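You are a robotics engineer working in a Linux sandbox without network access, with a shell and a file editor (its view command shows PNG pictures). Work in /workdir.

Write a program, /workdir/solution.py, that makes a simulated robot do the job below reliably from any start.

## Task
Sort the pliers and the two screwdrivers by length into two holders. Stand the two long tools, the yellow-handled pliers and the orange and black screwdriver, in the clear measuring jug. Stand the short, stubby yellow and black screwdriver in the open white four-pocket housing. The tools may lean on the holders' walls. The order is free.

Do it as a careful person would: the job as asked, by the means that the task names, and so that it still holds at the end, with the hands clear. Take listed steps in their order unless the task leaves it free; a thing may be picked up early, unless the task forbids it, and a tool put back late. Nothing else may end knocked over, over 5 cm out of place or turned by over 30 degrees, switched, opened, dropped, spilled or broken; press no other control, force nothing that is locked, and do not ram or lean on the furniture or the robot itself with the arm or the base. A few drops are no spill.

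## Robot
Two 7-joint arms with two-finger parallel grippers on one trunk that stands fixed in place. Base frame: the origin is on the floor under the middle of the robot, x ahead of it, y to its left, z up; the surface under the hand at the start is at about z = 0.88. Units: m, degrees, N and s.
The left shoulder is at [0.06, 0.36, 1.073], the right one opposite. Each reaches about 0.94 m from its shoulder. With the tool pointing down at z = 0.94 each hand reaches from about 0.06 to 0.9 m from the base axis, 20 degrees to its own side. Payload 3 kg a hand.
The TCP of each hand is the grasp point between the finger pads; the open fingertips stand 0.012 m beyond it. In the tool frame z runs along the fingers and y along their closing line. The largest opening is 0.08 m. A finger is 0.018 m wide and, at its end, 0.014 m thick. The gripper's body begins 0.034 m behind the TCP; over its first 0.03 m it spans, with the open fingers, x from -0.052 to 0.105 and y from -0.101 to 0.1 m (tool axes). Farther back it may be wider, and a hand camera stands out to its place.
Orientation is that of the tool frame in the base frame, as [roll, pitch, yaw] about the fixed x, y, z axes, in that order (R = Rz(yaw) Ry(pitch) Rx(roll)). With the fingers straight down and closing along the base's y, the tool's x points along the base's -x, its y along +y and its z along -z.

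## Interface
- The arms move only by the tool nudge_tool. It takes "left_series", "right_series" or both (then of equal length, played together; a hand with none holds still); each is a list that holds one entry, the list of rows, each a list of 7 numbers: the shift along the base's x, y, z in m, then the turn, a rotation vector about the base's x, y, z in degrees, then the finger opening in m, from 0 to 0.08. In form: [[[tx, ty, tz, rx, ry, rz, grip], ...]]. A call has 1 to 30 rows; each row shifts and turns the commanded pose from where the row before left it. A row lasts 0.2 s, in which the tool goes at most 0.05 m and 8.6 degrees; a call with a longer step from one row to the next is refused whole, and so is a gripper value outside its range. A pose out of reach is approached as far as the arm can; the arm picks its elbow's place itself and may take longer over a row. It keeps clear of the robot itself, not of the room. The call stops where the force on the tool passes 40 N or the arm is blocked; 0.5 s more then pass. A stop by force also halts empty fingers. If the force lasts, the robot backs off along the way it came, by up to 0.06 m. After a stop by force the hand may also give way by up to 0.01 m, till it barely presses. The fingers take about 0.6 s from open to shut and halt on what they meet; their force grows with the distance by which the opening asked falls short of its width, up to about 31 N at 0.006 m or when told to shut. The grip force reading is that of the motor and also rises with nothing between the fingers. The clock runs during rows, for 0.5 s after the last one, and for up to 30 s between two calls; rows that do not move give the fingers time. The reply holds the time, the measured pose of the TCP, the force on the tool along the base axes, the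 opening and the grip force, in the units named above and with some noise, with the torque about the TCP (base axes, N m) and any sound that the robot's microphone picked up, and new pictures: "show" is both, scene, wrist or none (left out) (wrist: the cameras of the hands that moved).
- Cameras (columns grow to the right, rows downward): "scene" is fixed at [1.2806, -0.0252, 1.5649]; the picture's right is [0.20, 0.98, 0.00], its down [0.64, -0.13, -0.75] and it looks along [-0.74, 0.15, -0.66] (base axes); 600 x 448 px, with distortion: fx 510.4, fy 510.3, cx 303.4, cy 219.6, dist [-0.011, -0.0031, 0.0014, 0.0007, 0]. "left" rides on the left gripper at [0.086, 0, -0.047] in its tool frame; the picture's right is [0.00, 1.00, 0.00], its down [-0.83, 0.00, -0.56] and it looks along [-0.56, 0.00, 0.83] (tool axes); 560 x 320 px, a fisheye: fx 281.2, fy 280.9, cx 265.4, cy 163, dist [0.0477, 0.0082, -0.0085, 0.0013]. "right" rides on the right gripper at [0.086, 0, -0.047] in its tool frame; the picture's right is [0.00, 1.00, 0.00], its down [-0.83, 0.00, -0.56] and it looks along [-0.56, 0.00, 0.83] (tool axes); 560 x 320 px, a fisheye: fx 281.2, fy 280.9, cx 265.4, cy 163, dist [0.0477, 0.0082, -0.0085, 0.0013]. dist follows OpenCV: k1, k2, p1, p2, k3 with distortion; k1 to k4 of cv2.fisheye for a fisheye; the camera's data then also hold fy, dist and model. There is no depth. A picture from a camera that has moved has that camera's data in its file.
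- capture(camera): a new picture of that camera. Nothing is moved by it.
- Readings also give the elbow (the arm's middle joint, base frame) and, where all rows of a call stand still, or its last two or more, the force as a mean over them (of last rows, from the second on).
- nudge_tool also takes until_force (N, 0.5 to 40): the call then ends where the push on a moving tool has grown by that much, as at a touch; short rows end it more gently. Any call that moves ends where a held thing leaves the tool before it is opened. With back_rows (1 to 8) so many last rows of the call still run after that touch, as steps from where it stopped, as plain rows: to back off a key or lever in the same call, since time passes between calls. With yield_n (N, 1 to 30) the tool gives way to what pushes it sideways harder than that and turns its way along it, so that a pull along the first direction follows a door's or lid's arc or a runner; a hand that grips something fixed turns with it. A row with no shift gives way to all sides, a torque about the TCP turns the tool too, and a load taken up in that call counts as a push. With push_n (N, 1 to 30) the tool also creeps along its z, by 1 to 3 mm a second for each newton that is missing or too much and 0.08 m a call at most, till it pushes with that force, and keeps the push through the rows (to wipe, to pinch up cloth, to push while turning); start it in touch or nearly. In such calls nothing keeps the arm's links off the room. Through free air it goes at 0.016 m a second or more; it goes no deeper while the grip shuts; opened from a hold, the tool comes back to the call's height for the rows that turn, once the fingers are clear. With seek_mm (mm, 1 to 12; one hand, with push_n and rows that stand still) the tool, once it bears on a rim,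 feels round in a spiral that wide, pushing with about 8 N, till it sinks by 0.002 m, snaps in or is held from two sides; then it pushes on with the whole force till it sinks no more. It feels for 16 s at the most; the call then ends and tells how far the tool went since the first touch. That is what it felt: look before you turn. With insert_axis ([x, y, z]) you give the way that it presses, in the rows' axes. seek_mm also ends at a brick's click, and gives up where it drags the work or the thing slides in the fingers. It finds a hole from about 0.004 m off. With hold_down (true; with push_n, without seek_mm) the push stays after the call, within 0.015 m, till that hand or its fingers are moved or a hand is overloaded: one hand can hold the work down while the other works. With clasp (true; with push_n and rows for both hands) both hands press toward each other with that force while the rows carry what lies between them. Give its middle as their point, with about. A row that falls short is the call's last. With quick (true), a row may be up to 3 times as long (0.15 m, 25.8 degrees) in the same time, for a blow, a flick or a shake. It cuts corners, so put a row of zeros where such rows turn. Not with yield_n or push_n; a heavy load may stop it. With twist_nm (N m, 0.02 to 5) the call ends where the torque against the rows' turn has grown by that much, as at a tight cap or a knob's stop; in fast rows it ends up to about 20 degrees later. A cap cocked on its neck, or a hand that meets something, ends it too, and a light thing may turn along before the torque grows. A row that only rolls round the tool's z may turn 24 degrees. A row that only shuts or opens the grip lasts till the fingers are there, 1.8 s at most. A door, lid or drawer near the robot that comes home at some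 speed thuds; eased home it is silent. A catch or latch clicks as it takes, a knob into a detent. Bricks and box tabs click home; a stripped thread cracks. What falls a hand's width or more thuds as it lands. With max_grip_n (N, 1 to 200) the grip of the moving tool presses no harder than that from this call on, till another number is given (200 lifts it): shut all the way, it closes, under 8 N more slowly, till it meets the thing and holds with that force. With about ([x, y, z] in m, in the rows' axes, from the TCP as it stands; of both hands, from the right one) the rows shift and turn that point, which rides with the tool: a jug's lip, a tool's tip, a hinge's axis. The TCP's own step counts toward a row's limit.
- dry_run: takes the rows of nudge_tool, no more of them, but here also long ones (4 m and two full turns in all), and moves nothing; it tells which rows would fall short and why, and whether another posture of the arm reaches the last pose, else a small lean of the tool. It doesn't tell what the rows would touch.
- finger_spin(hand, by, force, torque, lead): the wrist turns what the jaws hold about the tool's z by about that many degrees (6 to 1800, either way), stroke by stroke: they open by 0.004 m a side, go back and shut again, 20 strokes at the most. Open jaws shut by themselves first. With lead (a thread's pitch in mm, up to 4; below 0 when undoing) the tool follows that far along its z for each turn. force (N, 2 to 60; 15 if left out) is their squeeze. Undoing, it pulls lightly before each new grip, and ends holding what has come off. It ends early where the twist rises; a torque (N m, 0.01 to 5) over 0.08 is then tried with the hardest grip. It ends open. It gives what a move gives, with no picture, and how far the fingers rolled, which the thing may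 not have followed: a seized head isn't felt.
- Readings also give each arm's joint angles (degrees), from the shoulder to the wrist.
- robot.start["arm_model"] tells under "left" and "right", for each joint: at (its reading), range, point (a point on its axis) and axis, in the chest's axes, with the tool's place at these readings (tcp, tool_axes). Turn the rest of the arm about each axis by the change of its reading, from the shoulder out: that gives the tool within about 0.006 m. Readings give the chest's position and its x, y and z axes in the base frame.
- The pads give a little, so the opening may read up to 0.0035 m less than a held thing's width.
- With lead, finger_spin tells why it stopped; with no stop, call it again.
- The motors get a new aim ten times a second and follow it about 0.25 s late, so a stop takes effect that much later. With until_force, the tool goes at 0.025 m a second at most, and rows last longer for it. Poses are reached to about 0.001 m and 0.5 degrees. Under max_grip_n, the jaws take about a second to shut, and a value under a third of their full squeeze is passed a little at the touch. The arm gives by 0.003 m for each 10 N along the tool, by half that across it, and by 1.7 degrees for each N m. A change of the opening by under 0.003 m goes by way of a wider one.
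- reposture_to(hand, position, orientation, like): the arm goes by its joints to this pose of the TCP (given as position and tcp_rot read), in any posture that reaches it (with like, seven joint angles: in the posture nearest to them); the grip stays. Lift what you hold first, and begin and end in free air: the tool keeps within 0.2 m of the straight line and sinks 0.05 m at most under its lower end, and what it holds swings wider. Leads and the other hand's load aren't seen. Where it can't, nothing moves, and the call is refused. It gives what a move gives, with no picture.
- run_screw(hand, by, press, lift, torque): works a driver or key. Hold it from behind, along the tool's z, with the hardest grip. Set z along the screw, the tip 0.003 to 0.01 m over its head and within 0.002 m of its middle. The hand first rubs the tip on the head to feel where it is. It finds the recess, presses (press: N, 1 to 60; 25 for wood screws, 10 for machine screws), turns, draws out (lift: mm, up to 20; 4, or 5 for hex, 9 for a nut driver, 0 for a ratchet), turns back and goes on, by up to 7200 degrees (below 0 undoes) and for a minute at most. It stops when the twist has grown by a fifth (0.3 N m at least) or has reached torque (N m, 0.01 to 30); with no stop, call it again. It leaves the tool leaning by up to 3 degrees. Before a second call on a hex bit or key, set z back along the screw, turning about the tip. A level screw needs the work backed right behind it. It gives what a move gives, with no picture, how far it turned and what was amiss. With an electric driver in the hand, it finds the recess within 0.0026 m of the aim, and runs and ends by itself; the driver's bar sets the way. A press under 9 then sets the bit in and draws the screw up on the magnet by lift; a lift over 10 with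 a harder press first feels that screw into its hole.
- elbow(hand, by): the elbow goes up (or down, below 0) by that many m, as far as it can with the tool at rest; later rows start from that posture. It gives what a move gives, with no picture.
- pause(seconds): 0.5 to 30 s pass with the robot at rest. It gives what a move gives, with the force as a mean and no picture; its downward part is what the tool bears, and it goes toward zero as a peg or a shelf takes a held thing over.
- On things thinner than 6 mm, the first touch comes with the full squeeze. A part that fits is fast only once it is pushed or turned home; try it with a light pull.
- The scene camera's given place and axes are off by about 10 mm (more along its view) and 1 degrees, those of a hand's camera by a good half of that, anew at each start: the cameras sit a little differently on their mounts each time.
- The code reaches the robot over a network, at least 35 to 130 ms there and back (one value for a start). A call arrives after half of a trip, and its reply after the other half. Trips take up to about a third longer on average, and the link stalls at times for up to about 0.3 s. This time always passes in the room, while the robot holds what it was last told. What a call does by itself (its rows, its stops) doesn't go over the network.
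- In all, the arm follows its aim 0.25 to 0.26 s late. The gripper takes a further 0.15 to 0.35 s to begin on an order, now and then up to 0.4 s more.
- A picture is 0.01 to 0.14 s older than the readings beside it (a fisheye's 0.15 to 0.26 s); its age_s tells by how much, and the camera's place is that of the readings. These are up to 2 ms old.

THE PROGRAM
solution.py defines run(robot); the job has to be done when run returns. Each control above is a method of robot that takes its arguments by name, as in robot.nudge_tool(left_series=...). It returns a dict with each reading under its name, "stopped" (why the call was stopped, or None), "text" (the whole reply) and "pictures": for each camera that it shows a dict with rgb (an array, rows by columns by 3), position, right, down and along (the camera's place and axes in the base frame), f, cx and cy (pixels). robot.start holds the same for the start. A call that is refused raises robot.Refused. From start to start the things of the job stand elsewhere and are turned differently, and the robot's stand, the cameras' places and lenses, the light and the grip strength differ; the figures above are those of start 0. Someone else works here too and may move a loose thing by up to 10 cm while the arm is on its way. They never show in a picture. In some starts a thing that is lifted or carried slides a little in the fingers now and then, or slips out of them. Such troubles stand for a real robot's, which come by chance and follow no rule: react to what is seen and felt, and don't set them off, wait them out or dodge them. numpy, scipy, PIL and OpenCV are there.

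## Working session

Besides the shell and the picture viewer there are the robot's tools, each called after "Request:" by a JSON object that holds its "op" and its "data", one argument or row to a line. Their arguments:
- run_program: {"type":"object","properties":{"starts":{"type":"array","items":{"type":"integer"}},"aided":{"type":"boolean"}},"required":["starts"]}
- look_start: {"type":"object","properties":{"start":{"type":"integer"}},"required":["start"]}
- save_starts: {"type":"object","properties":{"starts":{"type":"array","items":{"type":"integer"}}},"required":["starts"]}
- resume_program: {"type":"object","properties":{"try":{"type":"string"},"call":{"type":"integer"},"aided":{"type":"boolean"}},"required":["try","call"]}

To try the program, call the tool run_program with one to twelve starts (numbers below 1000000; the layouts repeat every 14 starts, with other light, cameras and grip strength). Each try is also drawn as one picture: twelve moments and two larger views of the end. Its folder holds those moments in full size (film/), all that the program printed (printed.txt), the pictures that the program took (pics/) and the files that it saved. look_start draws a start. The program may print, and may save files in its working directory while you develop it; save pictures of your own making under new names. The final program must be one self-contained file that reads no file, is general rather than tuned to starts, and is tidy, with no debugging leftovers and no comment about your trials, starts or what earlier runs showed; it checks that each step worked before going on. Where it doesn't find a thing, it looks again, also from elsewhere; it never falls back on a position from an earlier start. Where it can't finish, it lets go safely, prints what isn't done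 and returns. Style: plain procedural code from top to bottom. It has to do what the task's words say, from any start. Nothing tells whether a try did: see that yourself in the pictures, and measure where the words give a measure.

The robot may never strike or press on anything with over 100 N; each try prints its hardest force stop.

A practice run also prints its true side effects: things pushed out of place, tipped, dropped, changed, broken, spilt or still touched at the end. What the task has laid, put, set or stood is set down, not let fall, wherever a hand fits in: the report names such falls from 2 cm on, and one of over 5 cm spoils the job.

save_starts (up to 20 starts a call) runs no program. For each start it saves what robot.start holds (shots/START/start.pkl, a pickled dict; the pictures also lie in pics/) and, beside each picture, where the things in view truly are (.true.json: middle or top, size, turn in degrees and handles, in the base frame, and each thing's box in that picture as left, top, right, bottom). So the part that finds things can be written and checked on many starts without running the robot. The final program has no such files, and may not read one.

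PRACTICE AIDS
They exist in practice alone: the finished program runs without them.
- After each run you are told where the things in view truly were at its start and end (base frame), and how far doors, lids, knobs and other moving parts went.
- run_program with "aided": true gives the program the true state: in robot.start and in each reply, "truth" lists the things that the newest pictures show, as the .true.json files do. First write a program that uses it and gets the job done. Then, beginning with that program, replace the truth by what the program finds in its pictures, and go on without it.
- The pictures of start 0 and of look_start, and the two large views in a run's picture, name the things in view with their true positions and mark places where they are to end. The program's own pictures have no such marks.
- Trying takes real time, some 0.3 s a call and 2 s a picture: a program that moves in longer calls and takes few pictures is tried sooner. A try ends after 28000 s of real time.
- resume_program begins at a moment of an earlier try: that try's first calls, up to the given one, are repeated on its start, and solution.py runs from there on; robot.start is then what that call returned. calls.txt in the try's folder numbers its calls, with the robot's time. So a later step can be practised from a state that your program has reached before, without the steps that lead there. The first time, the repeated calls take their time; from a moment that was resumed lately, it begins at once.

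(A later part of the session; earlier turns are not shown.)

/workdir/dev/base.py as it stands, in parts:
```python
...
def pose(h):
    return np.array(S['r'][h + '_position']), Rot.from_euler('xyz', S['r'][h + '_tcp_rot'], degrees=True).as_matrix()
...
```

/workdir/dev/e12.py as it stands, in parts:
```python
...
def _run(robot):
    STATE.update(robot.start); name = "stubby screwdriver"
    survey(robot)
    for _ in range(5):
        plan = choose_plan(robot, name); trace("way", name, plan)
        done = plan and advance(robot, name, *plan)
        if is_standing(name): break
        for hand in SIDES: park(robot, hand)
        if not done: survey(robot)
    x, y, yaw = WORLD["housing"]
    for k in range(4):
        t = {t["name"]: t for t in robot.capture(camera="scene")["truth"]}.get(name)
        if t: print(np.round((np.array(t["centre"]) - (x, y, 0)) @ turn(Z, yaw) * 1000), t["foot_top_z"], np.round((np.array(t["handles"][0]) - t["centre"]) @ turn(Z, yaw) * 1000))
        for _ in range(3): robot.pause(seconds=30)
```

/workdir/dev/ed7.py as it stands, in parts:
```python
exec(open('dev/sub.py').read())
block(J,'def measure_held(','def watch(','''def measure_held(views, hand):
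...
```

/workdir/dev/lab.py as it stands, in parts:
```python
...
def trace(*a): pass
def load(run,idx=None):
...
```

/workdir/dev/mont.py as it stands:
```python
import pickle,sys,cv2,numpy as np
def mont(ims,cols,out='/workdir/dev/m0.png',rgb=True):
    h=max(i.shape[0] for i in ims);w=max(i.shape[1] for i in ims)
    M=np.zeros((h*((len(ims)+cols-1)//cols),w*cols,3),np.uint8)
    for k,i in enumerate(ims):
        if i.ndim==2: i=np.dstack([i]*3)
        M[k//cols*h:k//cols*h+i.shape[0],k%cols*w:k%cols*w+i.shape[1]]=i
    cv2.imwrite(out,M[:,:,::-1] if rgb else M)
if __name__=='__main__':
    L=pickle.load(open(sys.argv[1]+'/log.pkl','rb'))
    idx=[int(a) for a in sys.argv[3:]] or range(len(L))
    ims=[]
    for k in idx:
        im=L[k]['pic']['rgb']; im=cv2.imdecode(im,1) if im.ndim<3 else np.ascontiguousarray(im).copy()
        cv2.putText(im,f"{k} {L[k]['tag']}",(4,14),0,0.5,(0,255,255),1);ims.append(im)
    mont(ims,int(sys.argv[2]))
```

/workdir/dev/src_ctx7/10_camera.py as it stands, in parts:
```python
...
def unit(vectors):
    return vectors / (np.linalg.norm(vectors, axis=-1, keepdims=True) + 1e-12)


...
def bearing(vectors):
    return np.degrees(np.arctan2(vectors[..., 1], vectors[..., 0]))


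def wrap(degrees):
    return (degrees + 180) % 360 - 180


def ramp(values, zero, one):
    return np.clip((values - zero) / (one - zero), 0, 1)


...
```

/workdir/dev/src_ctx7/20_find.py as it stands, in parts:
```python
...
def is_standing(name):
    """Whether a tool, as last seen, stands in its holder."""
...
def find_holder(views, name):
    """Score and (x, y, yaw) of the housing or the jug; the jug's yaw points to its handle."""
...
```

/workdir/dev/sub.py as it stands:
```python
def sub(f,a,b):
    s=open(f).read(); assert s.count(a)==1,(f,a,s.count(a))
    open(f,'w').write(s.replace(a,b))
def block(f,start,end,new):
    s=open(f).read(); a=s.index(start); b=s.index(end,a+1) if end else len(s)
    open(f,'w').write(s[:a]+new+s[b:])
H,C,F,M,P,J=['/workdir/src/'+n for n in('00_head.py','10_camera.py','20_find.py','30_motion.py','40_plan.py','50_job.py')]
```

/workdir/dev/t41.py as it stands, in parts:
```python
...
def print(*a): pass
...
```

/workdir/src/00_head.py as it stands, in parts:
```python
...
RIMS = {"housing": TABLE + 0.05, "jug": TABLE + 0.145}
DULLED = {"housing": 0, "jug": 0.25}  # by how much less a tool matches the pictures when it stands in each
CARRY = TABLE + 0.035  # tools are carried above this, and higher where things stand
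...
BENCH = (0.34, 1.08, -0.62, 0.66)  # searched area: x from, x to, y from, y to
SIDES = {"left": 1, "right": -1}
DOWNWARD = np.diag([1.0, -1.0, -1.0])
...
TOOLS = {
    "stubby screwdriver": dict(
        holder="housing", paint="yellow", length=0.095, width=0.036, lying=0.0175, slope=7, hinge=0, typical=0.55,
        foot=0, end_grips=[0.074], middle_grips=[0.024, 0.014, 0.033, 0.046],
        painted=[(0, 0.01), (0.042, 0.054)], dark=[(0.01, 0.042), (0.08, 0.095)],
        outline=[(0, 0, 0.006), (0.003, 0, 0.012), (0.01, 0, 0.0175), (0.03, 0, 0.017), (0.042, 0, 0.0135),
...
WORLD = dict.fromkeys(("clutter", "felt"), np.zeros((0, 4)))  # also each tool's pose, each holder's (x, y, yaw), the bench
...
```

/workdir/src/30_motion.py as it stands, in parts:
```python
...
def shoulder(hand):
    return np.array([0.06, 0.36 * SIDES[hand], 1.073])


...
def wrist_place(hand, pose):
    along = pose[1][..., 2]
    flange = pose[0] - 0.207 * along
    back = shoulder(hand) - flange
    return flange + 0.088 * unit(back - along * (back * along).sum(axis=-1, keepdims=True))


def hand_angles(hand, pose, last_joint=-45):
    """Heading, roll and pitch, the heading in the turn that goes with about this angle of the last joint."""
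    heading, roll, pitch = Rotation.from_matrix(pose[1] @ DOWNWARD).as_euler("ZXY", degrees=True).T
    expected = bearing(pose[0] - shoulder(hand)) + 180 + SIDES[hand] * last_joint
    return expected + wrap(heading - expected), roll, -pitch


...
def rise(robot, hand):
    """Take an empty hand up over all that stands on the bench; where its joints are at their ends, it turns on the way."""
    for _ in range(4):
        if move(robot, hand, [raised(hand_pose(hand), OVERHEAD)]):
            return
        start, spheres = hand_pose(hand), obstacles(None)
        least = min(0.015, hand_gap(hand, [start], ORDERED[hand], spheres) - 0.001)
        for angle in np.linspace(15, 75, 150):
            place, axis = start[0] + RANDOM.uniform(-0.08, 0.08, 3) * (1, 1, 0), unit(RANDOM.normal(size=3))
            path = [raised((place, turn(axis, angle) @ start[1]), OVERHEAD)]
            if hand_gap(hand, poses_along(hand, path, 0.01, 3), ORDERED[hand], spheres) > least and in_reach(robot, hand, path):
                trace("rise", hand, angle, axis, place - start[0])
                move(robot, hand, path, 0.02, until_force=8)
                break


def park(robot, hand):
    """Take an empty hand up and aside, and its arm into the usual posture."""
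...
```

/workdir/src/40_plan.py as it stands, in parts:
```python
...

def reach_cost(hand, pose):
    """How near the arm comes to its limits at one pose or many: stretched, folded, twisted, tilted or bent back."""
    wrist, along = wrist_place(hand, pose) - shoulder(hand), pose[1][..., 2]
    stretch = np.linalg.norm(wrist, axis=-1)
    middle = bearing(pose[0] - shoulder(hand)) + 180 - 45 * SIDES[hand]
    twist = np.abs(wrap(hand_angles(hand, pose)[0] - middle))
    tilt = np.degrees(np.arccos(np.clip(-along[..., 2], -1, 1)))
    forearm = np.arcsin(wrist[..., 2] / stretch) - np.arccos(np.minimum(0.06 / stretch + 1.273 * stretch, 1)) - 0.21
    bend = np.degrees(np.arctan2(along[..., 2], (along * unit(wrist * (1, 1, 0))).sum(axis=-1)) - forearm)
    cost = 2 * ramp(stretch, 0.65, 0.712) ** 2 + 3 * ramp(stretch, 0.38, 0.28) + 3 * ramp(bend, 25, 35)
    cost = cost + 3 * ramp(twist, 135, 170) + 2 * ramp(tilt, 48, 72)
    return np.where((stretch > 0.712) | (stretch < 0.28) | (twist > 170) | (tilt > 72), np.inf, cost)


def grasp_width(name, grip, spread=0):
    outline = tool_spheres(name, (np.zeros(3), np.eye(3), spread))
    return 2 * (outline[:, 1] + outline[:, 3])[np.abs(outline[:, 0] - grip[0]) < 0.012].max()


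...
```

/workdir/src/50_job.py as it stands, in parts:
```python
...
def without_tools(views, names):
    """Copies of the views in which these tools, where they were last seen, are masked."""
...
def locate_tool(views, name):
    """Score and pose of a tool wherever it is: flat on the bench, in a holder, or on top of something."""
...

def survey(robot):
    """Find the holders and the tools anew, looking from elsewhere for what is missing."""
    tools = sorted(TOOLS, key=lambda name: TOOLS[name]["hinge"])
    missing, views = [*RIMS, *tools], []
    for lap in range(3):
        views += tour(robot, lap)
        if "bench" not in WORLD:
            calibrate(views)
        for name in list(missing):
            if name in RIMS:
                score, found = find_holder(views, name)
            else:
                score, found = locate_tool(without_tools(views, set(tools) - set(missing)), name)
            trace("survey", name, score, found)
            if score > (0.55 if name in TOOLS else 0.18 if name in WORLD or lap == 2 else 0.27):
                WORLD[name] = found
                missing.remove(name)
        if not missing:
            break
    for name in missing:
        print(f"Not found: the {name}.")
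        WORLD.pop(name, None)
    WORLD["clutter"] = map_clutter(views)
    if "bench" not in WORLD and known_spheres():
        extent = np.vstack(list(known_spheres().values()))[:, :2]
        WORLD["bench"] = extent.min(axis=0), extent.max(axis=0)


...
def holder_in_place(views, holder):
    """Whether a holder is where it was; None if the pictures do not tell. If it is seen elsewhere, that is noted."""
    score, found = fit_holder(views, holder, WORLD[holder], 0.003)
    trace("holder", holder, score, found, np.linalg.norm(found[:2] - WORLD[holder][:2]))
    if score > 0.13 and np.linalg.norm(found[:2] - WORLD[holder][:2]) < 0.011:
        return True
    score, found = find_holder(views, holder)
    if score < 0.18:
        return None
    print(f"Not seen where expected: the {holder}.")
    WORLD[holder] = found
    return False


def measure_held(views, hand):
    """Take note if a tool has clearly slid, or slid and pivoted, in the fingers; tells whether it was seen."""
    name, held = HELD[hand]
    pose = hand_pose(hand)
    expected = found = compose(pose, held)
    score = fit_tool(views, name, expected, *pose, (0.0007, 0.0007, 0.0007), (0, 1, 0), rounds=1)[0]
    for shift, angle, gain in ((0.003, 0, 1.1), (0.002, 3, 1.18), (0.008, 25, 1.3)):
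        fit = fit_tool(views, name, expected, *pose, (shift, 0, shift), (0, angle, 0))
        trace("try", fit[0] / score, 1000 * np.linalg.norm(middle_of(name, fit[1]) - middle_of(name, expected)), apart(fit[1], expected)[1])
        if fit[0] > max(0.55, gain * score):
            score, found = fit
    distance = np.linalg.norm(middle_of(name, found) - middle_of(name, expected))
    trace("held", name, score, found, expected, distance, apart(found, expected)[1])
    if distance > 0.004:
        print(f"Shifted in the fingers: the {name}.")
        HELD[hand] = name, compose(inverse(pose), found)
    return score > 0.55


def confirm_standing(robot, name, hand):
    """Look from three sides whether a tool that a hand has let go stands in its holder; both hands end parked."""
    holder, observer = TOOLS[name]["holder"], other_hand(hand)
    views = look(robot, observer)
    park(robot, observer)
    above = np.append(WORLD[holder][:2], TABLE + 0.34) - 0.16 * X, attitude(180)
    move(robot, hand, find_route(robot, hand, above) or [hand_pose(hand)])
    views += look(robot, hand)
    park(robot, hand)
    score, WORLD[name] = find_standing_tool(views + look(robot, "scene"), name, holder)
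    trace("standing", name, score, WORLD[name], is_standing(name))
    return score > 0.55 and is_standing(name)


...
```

```bash
cd /workdir; python3 dev/br.py 47 | grep -v "^155" | cut -c1-330; grep -v " try \| dry \|survey housing\|survey stubby\| ways " runs/047_start155/trace.txt | awk '{c=substr($2,2)+0} c>=130' | head -60 | cut -c1-175
```

```text
150 (L10) 374.8s:  || 
151 (L11) 360.9s:  || 
152 (L12) 436.7s: c45p15 Not seen where expected: the stubby. || w0.34 w0.34
153 (L13) 601.3s: c84p26 Not seen where expected: the pliers. ; c195p55 Slipped out of the left hand: the long. ; c244p70 Slipped out of the left hand: the long. || w0.34
154 (L0) 357.1s:  || w0.34
156 (L2) 379.5s:  || 
157 (L3) 389.6s:  || w0.38 w0.38
158 (L4) 891.7s: c83p26 Not seen where expected: the pliers. ; c154p44 Slipped out of the left hand: the pliers. ; c258p73 Slipped out of the left hand: the long. ; c301p88 Slipped out of the left hand: the long. ; c346p103 Slipped out of the left hand: the long. ; c389p118 Slipped out of the left hand: the long. || 
159 (L5) 795.0s: c43p14 Not seen where expected: the stubby. ; c112p32 Slipped out of the left hand: the stubby. ; c223p61 Slipped out of the right hand: the pliers. ; c277p77 Not seen where expected: the pliers. ; c331p95 Shifted in the fingers: the pliers. || w0.34
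160 (L6) 412.9s: c44p15 Not seen where expected: the stubby. || w0.34
161 (L7) 736.9s: c47p15 Slipped out of the right hand: the stubby. ; c224p58 Slipped out of the left hand: the long. ; c269p73 Slipped out of the left hand: the long. ; c319p88 Slipped out of the left hand: the long. || w0.34 p112:hold-jug 0.15/2
 227.3 c133 p34 way stubby screwdriver (right (0.074 180 0 45) None)
 235.5 c137 p35 confirm stubby screwdriver 1.746 [0.5759 0.0218 0.8975 yaw 155.7 inc 7.0] 0.0005179 0.2414
 242.7 c141 p36 confirm stubby screwdriver 1.21 [0.5764 0.0202 0.8975 yaw 153.5 inc 7.0] 0.001637 2.213
 244.6 c142 p36 shut stubby screwdriver 0.0054 31.4
 248.6 c144 p36 stance stubby screwdriver right [0.7861 -0.1481 0.8840 yaw -12.4 inc -90.0] (167.6 0 -52.1) 30
 256.5 c147 p36 watch 0.3 95
 260.8 c151 p39 held stubby screwdriver 1.228 [0.7850 -0.1482 0.9439 yaw -44.7 inc -89.9] [0.7850 -0.1482 0.9439 yaw -44.7 inc -89.9] 0 0
 260.8 c151 p39 holder housing 0.3015 [  0.7432  -0.0884 127.1078] 0.001332
 269.0 c156 p39 lowered stubby screwdriver [-0.001 -0.     0.009] False
 269.0 c159 p42 holder housing 0.1852 [  0.7426  -0.0886 126.8364] 0.0007231
 269.0 c160 p42 reply nudge_tool stopped in row 7 (right hand): the force on the tool changed by as much as was asked; the commanded 
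 271.4 c160 p42 touch stubby screwdriver [ 0.001  -0.0003 -0.0003]
 288.4 c172 p44 reply reposture_to
 293.5 c173 p45 standing stubby screwdriver 1.256 [0.7844 -0.1459 0.8840 yaw -60.7 inc -88.8] True
 293.5 c177 p45 way pliers (right (0.075 0 0 0) [0.5557 0.1700 0.8880 yaw -113.5 inc -0.0])
 305.4 c180 p46 confirm pliers 1.045 [0.5985 -0.0482 0.8880 yaw -109.9 inc -0.0] 0.003205 0.1899
 312.5 c184 p47 confirm pliers 1.048 [0.5988 -0.0462 0.8880 yaw -109.8 inc -0.0] 0.001982 0.1212
 314.4 c185 p47 shut pliers 0.0506 32
 323.2 c191 p47 laid pliers [ 0.0007  0.0006 -0.0007]
 326.8 c194 p48 confirm pliers 1.047 [0.5566 0.1738 0.8880 yaw -113.6 inc -0.0] 0.003935 0.09622
 334.3 c199 p48 way pliers (left (0.022 0 0 36) None)
 343.4 c202 p49 confirm pliers 1.1 [0.5579 0.1766 0.8880 yaw -113.2 inc -0.0] 0.003016 0.4128
 350.4 c206 p50 confirm pliers 1.111 [0.5583 0.1770 0.8880 yaw -113.2 inc -0.0] 0.0005978 0.01828
 352.3 c207 p50 shut pliers 0.0541 31.4
 356.3 c209 p50 stance pliers left [0.7850 0.1010 1.0545 yaw -175.8 inc 80.2] (186.1 -0.3305 -44.04) 16
 356.3 c210 p50 reply nudge_tool stopped in row 16 (left hand): the held thing left the tool; the commanded pose is now the measured 
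 360.6 c210 p50 slip 0.0001 stopped in row 16 (left hand): the held thing left the tool; the commanded pose is now the measured one [0.7276 0.1177 1.2005]
 360.6 c210 p50 PRINT Slipped out of the left hand: the pliers.
 412.9 c243 p63 survey jug 0.2025 [  0.7176  -0.0489 350.1435]
 412.9 c243 p63 survey long screwdriver 1.448 [0.4713 0.2972 0.8965 yaw -3.5 inc 3.3]
 412.9 c243 p63 survey pliers 0.9216 [0.8750 0.0904 0.9710 yaw 172.3 inc 30.5 sp 0.1]
 412.9 c247 p63 way pliers (left (0.075 205 0 0) [0.6231 0.1093 0.8880 yaw -143.6 inc -0.0])
 438.0 c250 p63 reply nudge_tool stops so far: 1, the hardest at 45 N stopped in row 11 (left hand): the force on the tool passed its limit at 45 N (the readings are from
 440.8 c252 p63 reply nudge_tool stops so far: 1, the hardest at 45 N
 445.4 c253 p63 reply nudge_tool stops so far: 1, the hardest at 45 N
 448.0 c254 p63 reply nudge_tool stops so far: 1, the hardest at 45 N
 451.4 c256 p64 reply nudge_tool stops so far: 1, the hardest at 45 N
 453.9 c258 p65 reply nudge_tool stops so far: 1, the hardest at 45 N
 456.6 c260 p66 reply nudge_tool stops so far: 1, the hardest at 45 N
 460.1 c262 p67 reply nudge_tool stops so far: 1, the hardest at 45 N
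 464.8 c263 p67 reply nudge_tool stops so far: 1, the hardest at 45 N
 466.3 c265 p68 reply nudge_tool stops so far: 1, the hardest at 45 N
 469.6 c268 p69 reply nudge_tool stops so far: 1, the hardest at 45 N
 471.8 c269 p69 reply nudge_tool stops so far: 1, the hardest at 45 N
 476.0 c271 p70 reply nudge_tool stops so far: 1, the hardest at 45 N
 478.5 c273 p71 reply nudge_tool stops so far: 1, the hardest at 45 N
 481.1 c275 p72 reply nudge_tool stops so far: 1, the hardest at 45 N
 484.6 c277 p73 reply nudge_tool stops so far: 1, the hardest at 45 N
 490.1 c278 p73 reply nudge_tool stops so far: 1, the hardest at 45 N
 491.7 c280 p74 reply nudge_tool stops so far: 1, the hardest at 45 N
 495.7 c283 p75 reply nudge_tool stops so far: 1, the hardest at 45 N
 498.0 c284 p76 survey jug 0.1891 [  0.7161  -0.0481 348.929 ]
 498.0 c284 p76 survey long screwdriver 1.445 [0.4709 0.2971 0.8965 yaw -3.4 inc 3.3]
 498.0 c284 p76 survey pliers 0.9191 [0.8765 0.0882 0.9708 yaw 172.4 inc 30.1]
 498.0 c288 p76 way pliers (left (0.058 205 0 0) [0.6532 0.1733 0.8880 yaw -133.7 inc -0.0])
 498.0 c290 p76 reply nudge_tool stops so far: 1, the hardest at 45 N
 522.2 c291 p76 reply nudge_tool stops so far: 1, the hardest at 45 N
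 524.6 c292 p77 confirm pliers 1.077 [0.8762 0.0980 0.9708 yaw 175.3 inc 30.1 sp 0.2] 0.009778 2.852
 524.6 c293 p77 reply nudge_tool stops so far: 1, the hardest at 45 N stopped in row 1 (left hand): the force on the tool changed by as much as was asked; the commanded p
 525.8 c294 p78 confirm pliers 1.076 [0.8757 0.0977 0.9708 yaw 174.8 inc 30.1 sp 0.2] 0.0005928 0.4624
```

View /workdir/runs/047_start155/film.png

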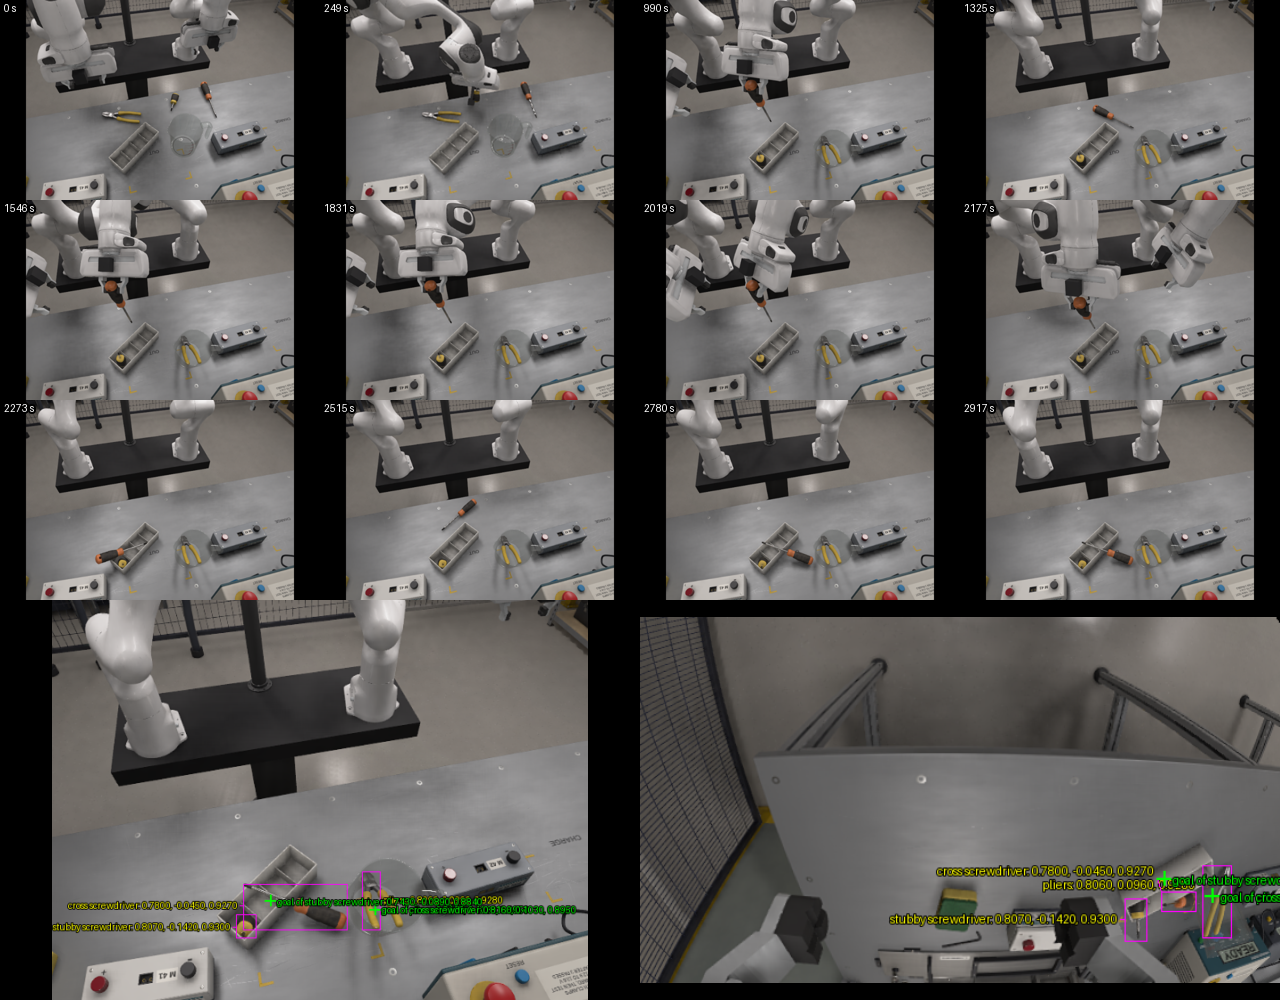

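```bash
cd /workdir && python3 - <<'E'
import pickle,cv2,numpy as np
L=pickle.load(open('/workdir/runs/047_start155/log.pkl','rb'))
im=lambda i:cv2.imdecode(L[i]['pic']['rgb'],1)[...,::-1]
sc=[i for i in range(30,80) if L[i]['cam']=='scene']; print(sc)
crop=lambda i:cv2.resize(im(i)[200:420,260:520],(378,320))
top=np.hstack([im(51),im(52)]); mid=np.hstack([im(57),im(58)])
bot=np.hstack([crop(44),crop(62),crop(75)])[:,:1120]
cv2.imwrite('/workdir/dev/m0.png',np.vstack([top,mid,bot]))
E
grep "survey jug\|STOP\|passed its\| holder jug" runs/047_start155/trace.txt | cut -c1-120 | awk 'NR<8 || NR%8==0' | head -20
```

```text
[30, 38, 41, 44, 62, 75]
  54.6 c35 p13 survey jug 0.4206 [ 0.7719  0.1001 91.0661]
 173.0 c105 p31 survey jug 0.4337 [ 0.7714  0.0999 90.5245]
 412.9 c243 p63 survey jug 0.2025 [  0.7176  -0.0489 350.1435]
 438.0 c250 p63 reply nudge_tool stops so far: 1, the hardest at 45 N stopped in row 11 (left hand): the force on the to
 498.0 c284 p76 survey jug 0.1891 [  0.7161  -0.0481 348.929 ]
 580.8 c328 p91 survey jug 0.1815 [  0.7182  -0.0504 350.6834]
 605.5 c335 p91 reply nudge_tool stops so far: 2, the hardest at 45 N stopped in row 12 (left hand): the force on the to
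 664.4 c369 p104 survey jug 0.1895 [  0.7194  -0.0491 350.4541]
1022.4 c551 p161 holder jug 0.08818 [  0.7232  -0.0422 657.2646] 0.008892
1368.7 c740 p221 holder jug 0.0726 [  0.735   -0.0533 966.1601] 0.01835
1557.3 c858 p258 holder jug 0.0772 [   0.7259   -0.042  1173.6639] 0.01125
1841.4 c1022 p308 holder jug 0.06894 [   0.7185   -0.0374 1274.1033] 0.01278
2097.4 c1175 p356 survey jug 0.1924 [  0.718   -0.0494 711.3687]
2383.4 c1337 p415 survey jug 0.1975 [   0.7094   -0.0451 1004.9222]
2916.4 c1605 p509 survey jug 0.1856 [  0.7184  -0.0514 713.7232]
```

View /workdir/dev/m0.png

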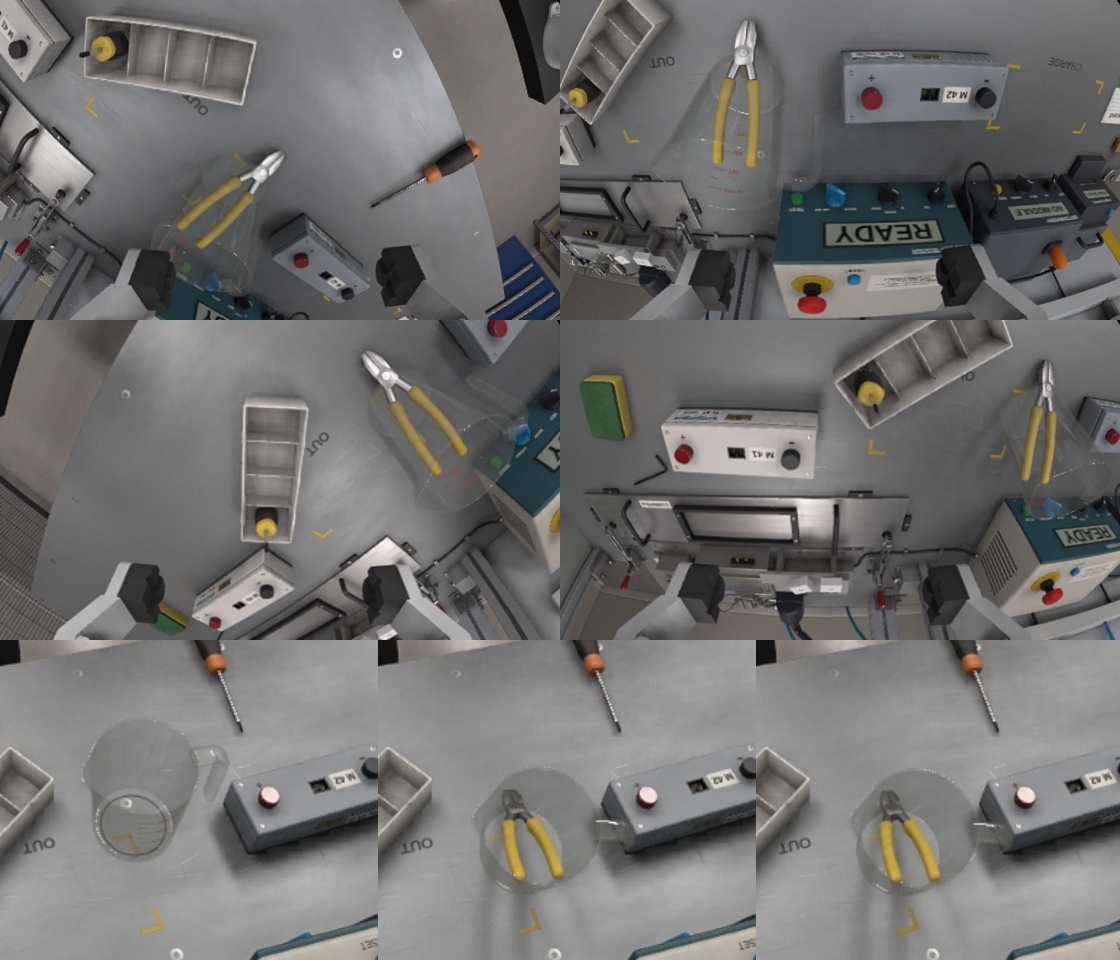

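```bash
cd /workdir && python3 - <<'E'
import glob,re,numpy as np
first={'jug':[],'housing':[]}; later={'jug':[],'housing':[]}
for f in sorted(glob.glob('runs/028_*/trace.txt')+glob.glob('runs/03[68]_*/trace.txt')+glob.glob('runs/04[27]_*/trace.txt')):
    seen={}
    for l in open(f):
        m=re.search(r' survey (jug|housing) (\S+) \[\s*(\S+)\s+(\S+)',l)
        if m:
            p=np.array([float(m[3]),float(m[4])]); s=float(m[2])
            if m[1] not in seen: first[m[1]].append((s,f[5:17])); seen[m[1]]=p
            else: later[m[1]].append((s,round(np.linalg.norm(p-seen[m[1]])*1000),f[5:17]))
for h in first:
    print(h,'first',len(first[h]),sorted(first[h])[:5])
    print(h,'later',len(later[h]),sorted(x for x in later[h] if '155' not in x[2])[:8], 'moved',[x for x in later[h] if x[1]>8 and '155' not in x[2]][:6])
print(sorted(x[0] for x in later['jug'] if '155' in x[2])[-8:])
E
cat dev/lab.py | head -40
```

```text
jug first 60 [(0.2941, '047_start157'), (0.3193, '042_start139'), (0.3263, '038_start129'), (0.3331, '042_start143'), (0.3338, '028_start111')]
jug later 206 [(0.2252, 1, '042_start139'), (0.2256, 1, '047_start150'), (0.2262, 1, '042_start145'), (0.2299, 5, '042_start139'), (0.2385, 1, '042_start147'), (0.24, 1, '038_start133'), (0.2412, 1, '038_start135'), (0.2412, 4, '038_start129')] moved [(0.3247, 13, '036_start112'), (0.3017, 12, '036_start112'), (0.3059, 12, '036_start112'), (0.3468, 13, '036_start117'), (0.2985, 24, '036_start117'), (0.2814, 24, '036_start117')]
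housing first 60 [(0.4033, '036_start125'), (0.4303, '038_start126'), (0.4463, '042_start139'), (0.4549, '047_start156'), (0.4561, '028_start100')]
housing later 202 [(0.3917, 1, '038_start126'), (0.395, 2, '028_start100'), (0.4068, 6, '036_start123'), (0.409, 11, '036_start123'), (0.4108, 6, '036_start117'), (0.4143, 4, '036_start112'), (0.4145, 4, '036_start116'), (0.4186, 0, '038_start129')] moved [(0.409, 11, '036_start123')]
[0.1924, 0.1926, 0.1938, 0.1951, 0.197, 0.1975, 0.2025, 0.4337]
import glob,pickle,sys,time,json,os
import numpy as np,cv2
sys.path.insert(0,'/workdir/dev')
from mont import mont
np.set_printoptions(precision=4,suppress=True,linewidth=170)
for f in sorted(glob.glob('/workdir/src/*.py')): exec(compile(open(f).read(),f,'exec'))
def trace(*a): pass
def load(run,idx=None):
    L=pickle.load(open(f'/workdir/runs/{run}/log.pkl','rb'))
    for k in MOUNT: MOUNT[k]=np.zeros(6)
    for f in (f'/workdir/dev/mount_{run}.pkl',f'/workdir/runs/{run}/mount.pkl'):
        if os.path.exists(f): MOUNT.update(pickle.load(open(f,'rb')))
    V=[];T={}
    for k,e in enumerate(L):
        if idx is not None and k not in idx: continue
        hands=[]
        if e['pic']['rgb'].ndim<3: e['pic']['rgb']=cv2.imdecode(e['pic']['rgb'],1)
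        if 'state' in e:
            STATE.update(e['state']);hands=[(hand_pose(h),STATE[h+'_grip_width']) for h in SIDES]
        v=make_view(e['pic'],e['cam'],hands);v.update({a:e.get(a) for a in('tag','truth','state','world','held')});V.append(v)
        for t in e['truth'] or []:
            n={'cross screwdriver':'long screwdriver'}.get(t['name'],t['name'])
            if n in('battery module','knurled terminal nut'): n+=str(round(t['centre'][1],1))
            T.setdefault(n,t)
    return V,T
RUNS=[f'007_start{s}' for s in range(20,32)]
def overlay(v,name,pose,size=110,zoom=4,layer=None,spread=None):
    tool=TOOLS[name];c,r,lv=tool_stations(tool,0.002);c=c+lv*spread_of(pose);P=pose[0]+c@pose[1].T
    eye=camera_pose(v)[0];ac=unit(np.cross(pose[1][:,0],eye-P));tw=np.cross(ac,pose[1][:,0])
    pts=np.vstack([P+ac*r[:,None],P-ac*r[:,None]])
    marks=[pose[0]+s*pose[1][:,0]+np.interp(s,c[:len(c)//(2 if name=='pliers' else 1),0],r[:len(c)//(2 if name=='pliers' else 1)])*(np.cos(a)*tw[0]+np.sin(a)*ac[0]) for b in tool['painted']+tool['dark'] for s in b for a in np.linspace(-1.5,1.5,9)]
    u,w=project(v,pts);cu,cw=np.median(u),np.median(w)
    M=np.array([[zoom,0,zoom*(size/2-cu)],[0,zoom,zoom*(size/2-cw)]],float)
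    src=v['rgb'] if layer is None else (np.dstack([v[tool['paint']],v['dark'],1-v['clear']])*255).astype(np.uint8)
    im=cv2.warpAffine(np.ascontiguousarray(src),M,(int(size*zoom),)*2,flags=cv2.INTER_CUBIC)
    if layer is None: im=(255*(im/255.)**0.7).astype(np.uint8)
    for Q,col in((pts,(0,255,255)),(np.array(marks),(255,0,255))):
        for a,b in zip(*project(v,Q)):
            if abs(a)<1e4 and abs(b)<1e4: cv2.circle(im,(int(M[0,0]*a+M[0,2]),int(M[1,1]*b+M[1,2])),1,col,-1)
    return im
```

```bash
cd /workdir && python3 - <<'E'
exec(open('dev/sub.py').read())
sub(J,'''            if name in RIMS:
                score, found = find_holder(views, name)
            else:
                score, found = locate_tool(without_tools(views, set(tools) - set(missing)), name)
            trace("survey", name, score, found)
            if score > (0.55 if name in TOOLS else 0.18 if name in WORLD or lap == 2 else 0.27):
''','''            if name in RIMS:
                score, found = find_holder(views, name)
                least = 0.16 if is_unmoved(name, found) else (0.27, 0.24, 0.22)[lap]
            else:
                score, found = locate_tool(without_tools(views, set(tools) - set(missing)), name)
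                least = SEEN
            trace("survey", name, score, found)
            if score > least:
''')
sub(J,'''    if score > 0.13 and np.linalg.norm(found[:2] - WORLD[holder][:2]) < 0.011:
        return True
    score, found = find_holder(views, holder)
    if score < 0.18:''','''    if score > 0.13 and is_unmoved(holder, found):
        return True
    score, found = find_holder(views, holder)
    if score < 0.23:''')
sub(J,'''def survey(robot):''','''def is_unmoved(holder, found):
    return holder in WORLD and np.linalg.norm(found[:2] - WORLD[holder][:2]) < 0.011


def survey(robot):''')
sub(J,'max(0.55, gain * score)','max(SEEN, gain * score)')
sub(J,'''    return score > 0.55

''','''    return score > SEEN

''')
sub(J,'return score > 0.55 and is_standing(name)','return score > SEEN and is_standing(name)')
sub(J,'''    for _ in range(4):
        park(robot, observer)''','''    for _ in range(3):
        park(robot, observer)''')
sub(H,'''DULLED =''','''SEEN = 0.55  # the least match with the pictures at which a tool counts as seen
DULLED =''')
sub(H,'''SIDES = {"left"''','''UPPER_ARM, FOREARM, FOREARM_KINK = 0.327, 0.393, 12  # shoulder to elbow to wrist; the forearm's axis dips below that
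SIDES = {"left"''')
block(P,'def reach_cost(','def grasp_width','''def wrist_bend(wrist, along):
    """By how many degrees the fingers point farther out than the forearm; the wrist is given from the shoulder."""
    stretch, outward = np.linalg.norm(wrist, axis=-1), unit(wrist * (1, 1, 0))
    cosine = (FOREARM ** 2 + stretch ** 2 - UPPER_ARM ** 2) / (2 * FOREARM * stretch)
    forearm = np.arcsin(wrist[..., 2] / stretch) - np.arccos(np.minimum(cosine, 1))
    return np.degrees(np.arctan2(along[..., 2], (along * outward).sum(axis=-1)) - forearm) + FOREARM_KINK


def reach_cost(hand, pose):
    """How near the arm comes to its limits at one pose or many: stretched, folded, twisted, tilted or bent back."""
    wrist, along = wrist_place(hand, pose) - shoulder(hand), pose[1][..., 2]
    stretch = np.linalg.norm(wrist, axis=-1)
    middle = bearing(pose[0] - shoulder(hand)) + 180 - 45 * SIDES[hand]
    twist = np.abs(wrap(hand_angles(hand, pose)[0] - middle))
    tilt = np.degrees(np.arccos(np.clip(-along[..., 2], -1, 1)))
    cost = 2 * ramp(stretch, 0.65, 0.712) ** 2 + 3 * ramp(stretch, 0.38, 0.28) + 3 * ramp(twist, 135, 170)
    cost = cost + 2 * ramp(tilt, 48, 72) + 3 * ramp(wrist_bend(wrist, along), 25, 35)
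    return np.where((stretch > 0.712) | (stretch < 0.28) | (twist > 170) | (tilt > 72), np.inf, cost)


''')
E
grep -n '.\{121,\}' src/*.py | grep -v ' trace(' | cut -c1-220
```

```text
src/00_head.py:35:# dark bands and the foot (the end that it is stood on) are distances from the butt. On the bench its butt is at the height lying and its axis slopes down
src/00_head.py:62:WORLD = dict.fromkeys(("clutter", "felt"), np.zeros((0, 4)))  # also each tool's pose, each holder's (x, y, yaw), the bench
src/20_find.py:21:    """Best (x, y, yaw) of a flat template. A layer is (field, points, weights); complex ones hold doubled directions."""
src/20_find.py:83:    pixels = project(view, middles[:, None] + steps @ np.stack([radii * across, heights * np.cross(sight, across)], axis=1))
src/20_find.py:91:    steps = np.array([(along, side) for side in (0, -0.005, 0.005) for along in (-0.012, -0.008, -0.004)] + [(0.004, 0)])
src/20_find.py:157:    """A tool lying on the bench with its butt over the origin. A spot is a shift and turn, in the plane, of this pose."""
src/20_find.py:196:        for (x, y, yaw), flip in product(template_peaks([layer], step, range(0, 360, 10), 2 if spread else 3), (0, 180)):
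src/20_find.py:198:            near, pose = best_views(views, np.array([x, y, TABLE + raised]), 5), (*compose(spot, level_pose(name)), spread)
src/20_find.py:218:        fits += [refined([part[index] for part in poses], foot, 5) for index in np.argsort(-tool_match(near, name, *poses))[:6]]
src/20_find.py:270:        rim = [straight((-a, s * b), (a, s * b)) for s in (1, -1)] + [straight((s * a, -b), (s * a, b)) for s in (1, -1)]
src/20_find.py:290:            points = (edges[:, 0] + 1j * edges[:, 1]) * np.exp(1j * np.radians(yaw)) + (x - area[0]) + 1j * (y - area[2])
src/20_find.py:331:        pixels = tuple(np.clip(np.rint(part).astype(int), 0, size - 1) for part, size in zip(project(view, points)[::-1], best.shape))
src/30_motion.py:11:    return np.array(STATE[hand + "_position"]), Rotation.from_euler("xyz", STATE[hand + "_tcp_rot"], degrees=True).as_matrix()
src/30_motion.py:55:    rows = [[*(b[0] - a[0]).tolist(), *Rotation.from_matrix(b[1] @ a[1].T).as_rotvec(degrees=True).tolist(), ORDERED[hand]]
src/30_motion.py:148:    """Take an empty hand up over all that stands on the bench; where its joints are at their ends, it turns on the way."""
src/30_motion.py:157:            if hand_gap(hand, poses_along(hand, path, 0.01, 3), ORDERED[hand], spheres) > least and in_reach(robot, hand, path):
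src/30_motion.py:175:            STATE.update(robot.reposture_to(hand=hand, position=goal[0].tolist(), orientation=[180, 0, 180], like=list(usual)))
src/40_plan.py:294:            found += [(oddness + grasp_cost(name, WORLD[name], hand, grip, spheres, False)[0], hand, grip) for hand in SIDES]
src/40_plan.py:334:    """Where a tool's outline is, five times along each stroke of a fingertip. Points of the plane are complex numbers."""
src/40_plan.py:344:        amounts = np.maximum(depths[rows, touched], 0) / np.maximum(((forces + 1j * spins * levers) * normals.conj()).real, 0.3)
src/40_plan.py:345:        points = (middles + amounts * forces)[:, None] + (points - middles[:, None]) * np.exp(1j * amounts * spins)[:, None]
src/40_plan.py:358:    free = (cdist(starts[:, :2], outline[:, :2]) > outline[:, 3] + 0.016).all(axis=1) & (walls.query(starts[:, :2])[0] > 0.011)
src/40_plan.py:364:        tightness = 60 * outside + 10 * lines[..., 0].mean(axis=2) - 150 * np.average(gaps, axis=2, weights=outline[:, 3])
src/40_plan.py:387:    column = [(place + height * Z, axes) for place in np.linspace(start[0], end[0], 3) for height in np.arange(0, 0.18, 0.025)]
src/40_plan.py:389:        totals = costs[which] + np.max([reach_cost(hand, pose) for pose in (start, end, shifted(start, 0.25 * Z))], axis=0)
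src/40_plan.py:393:                totals[able] += gap_cost(hand_gap(hand, [pick(pose, able) for pose in path], 0, things), 0.003, 0.012) / 2
```

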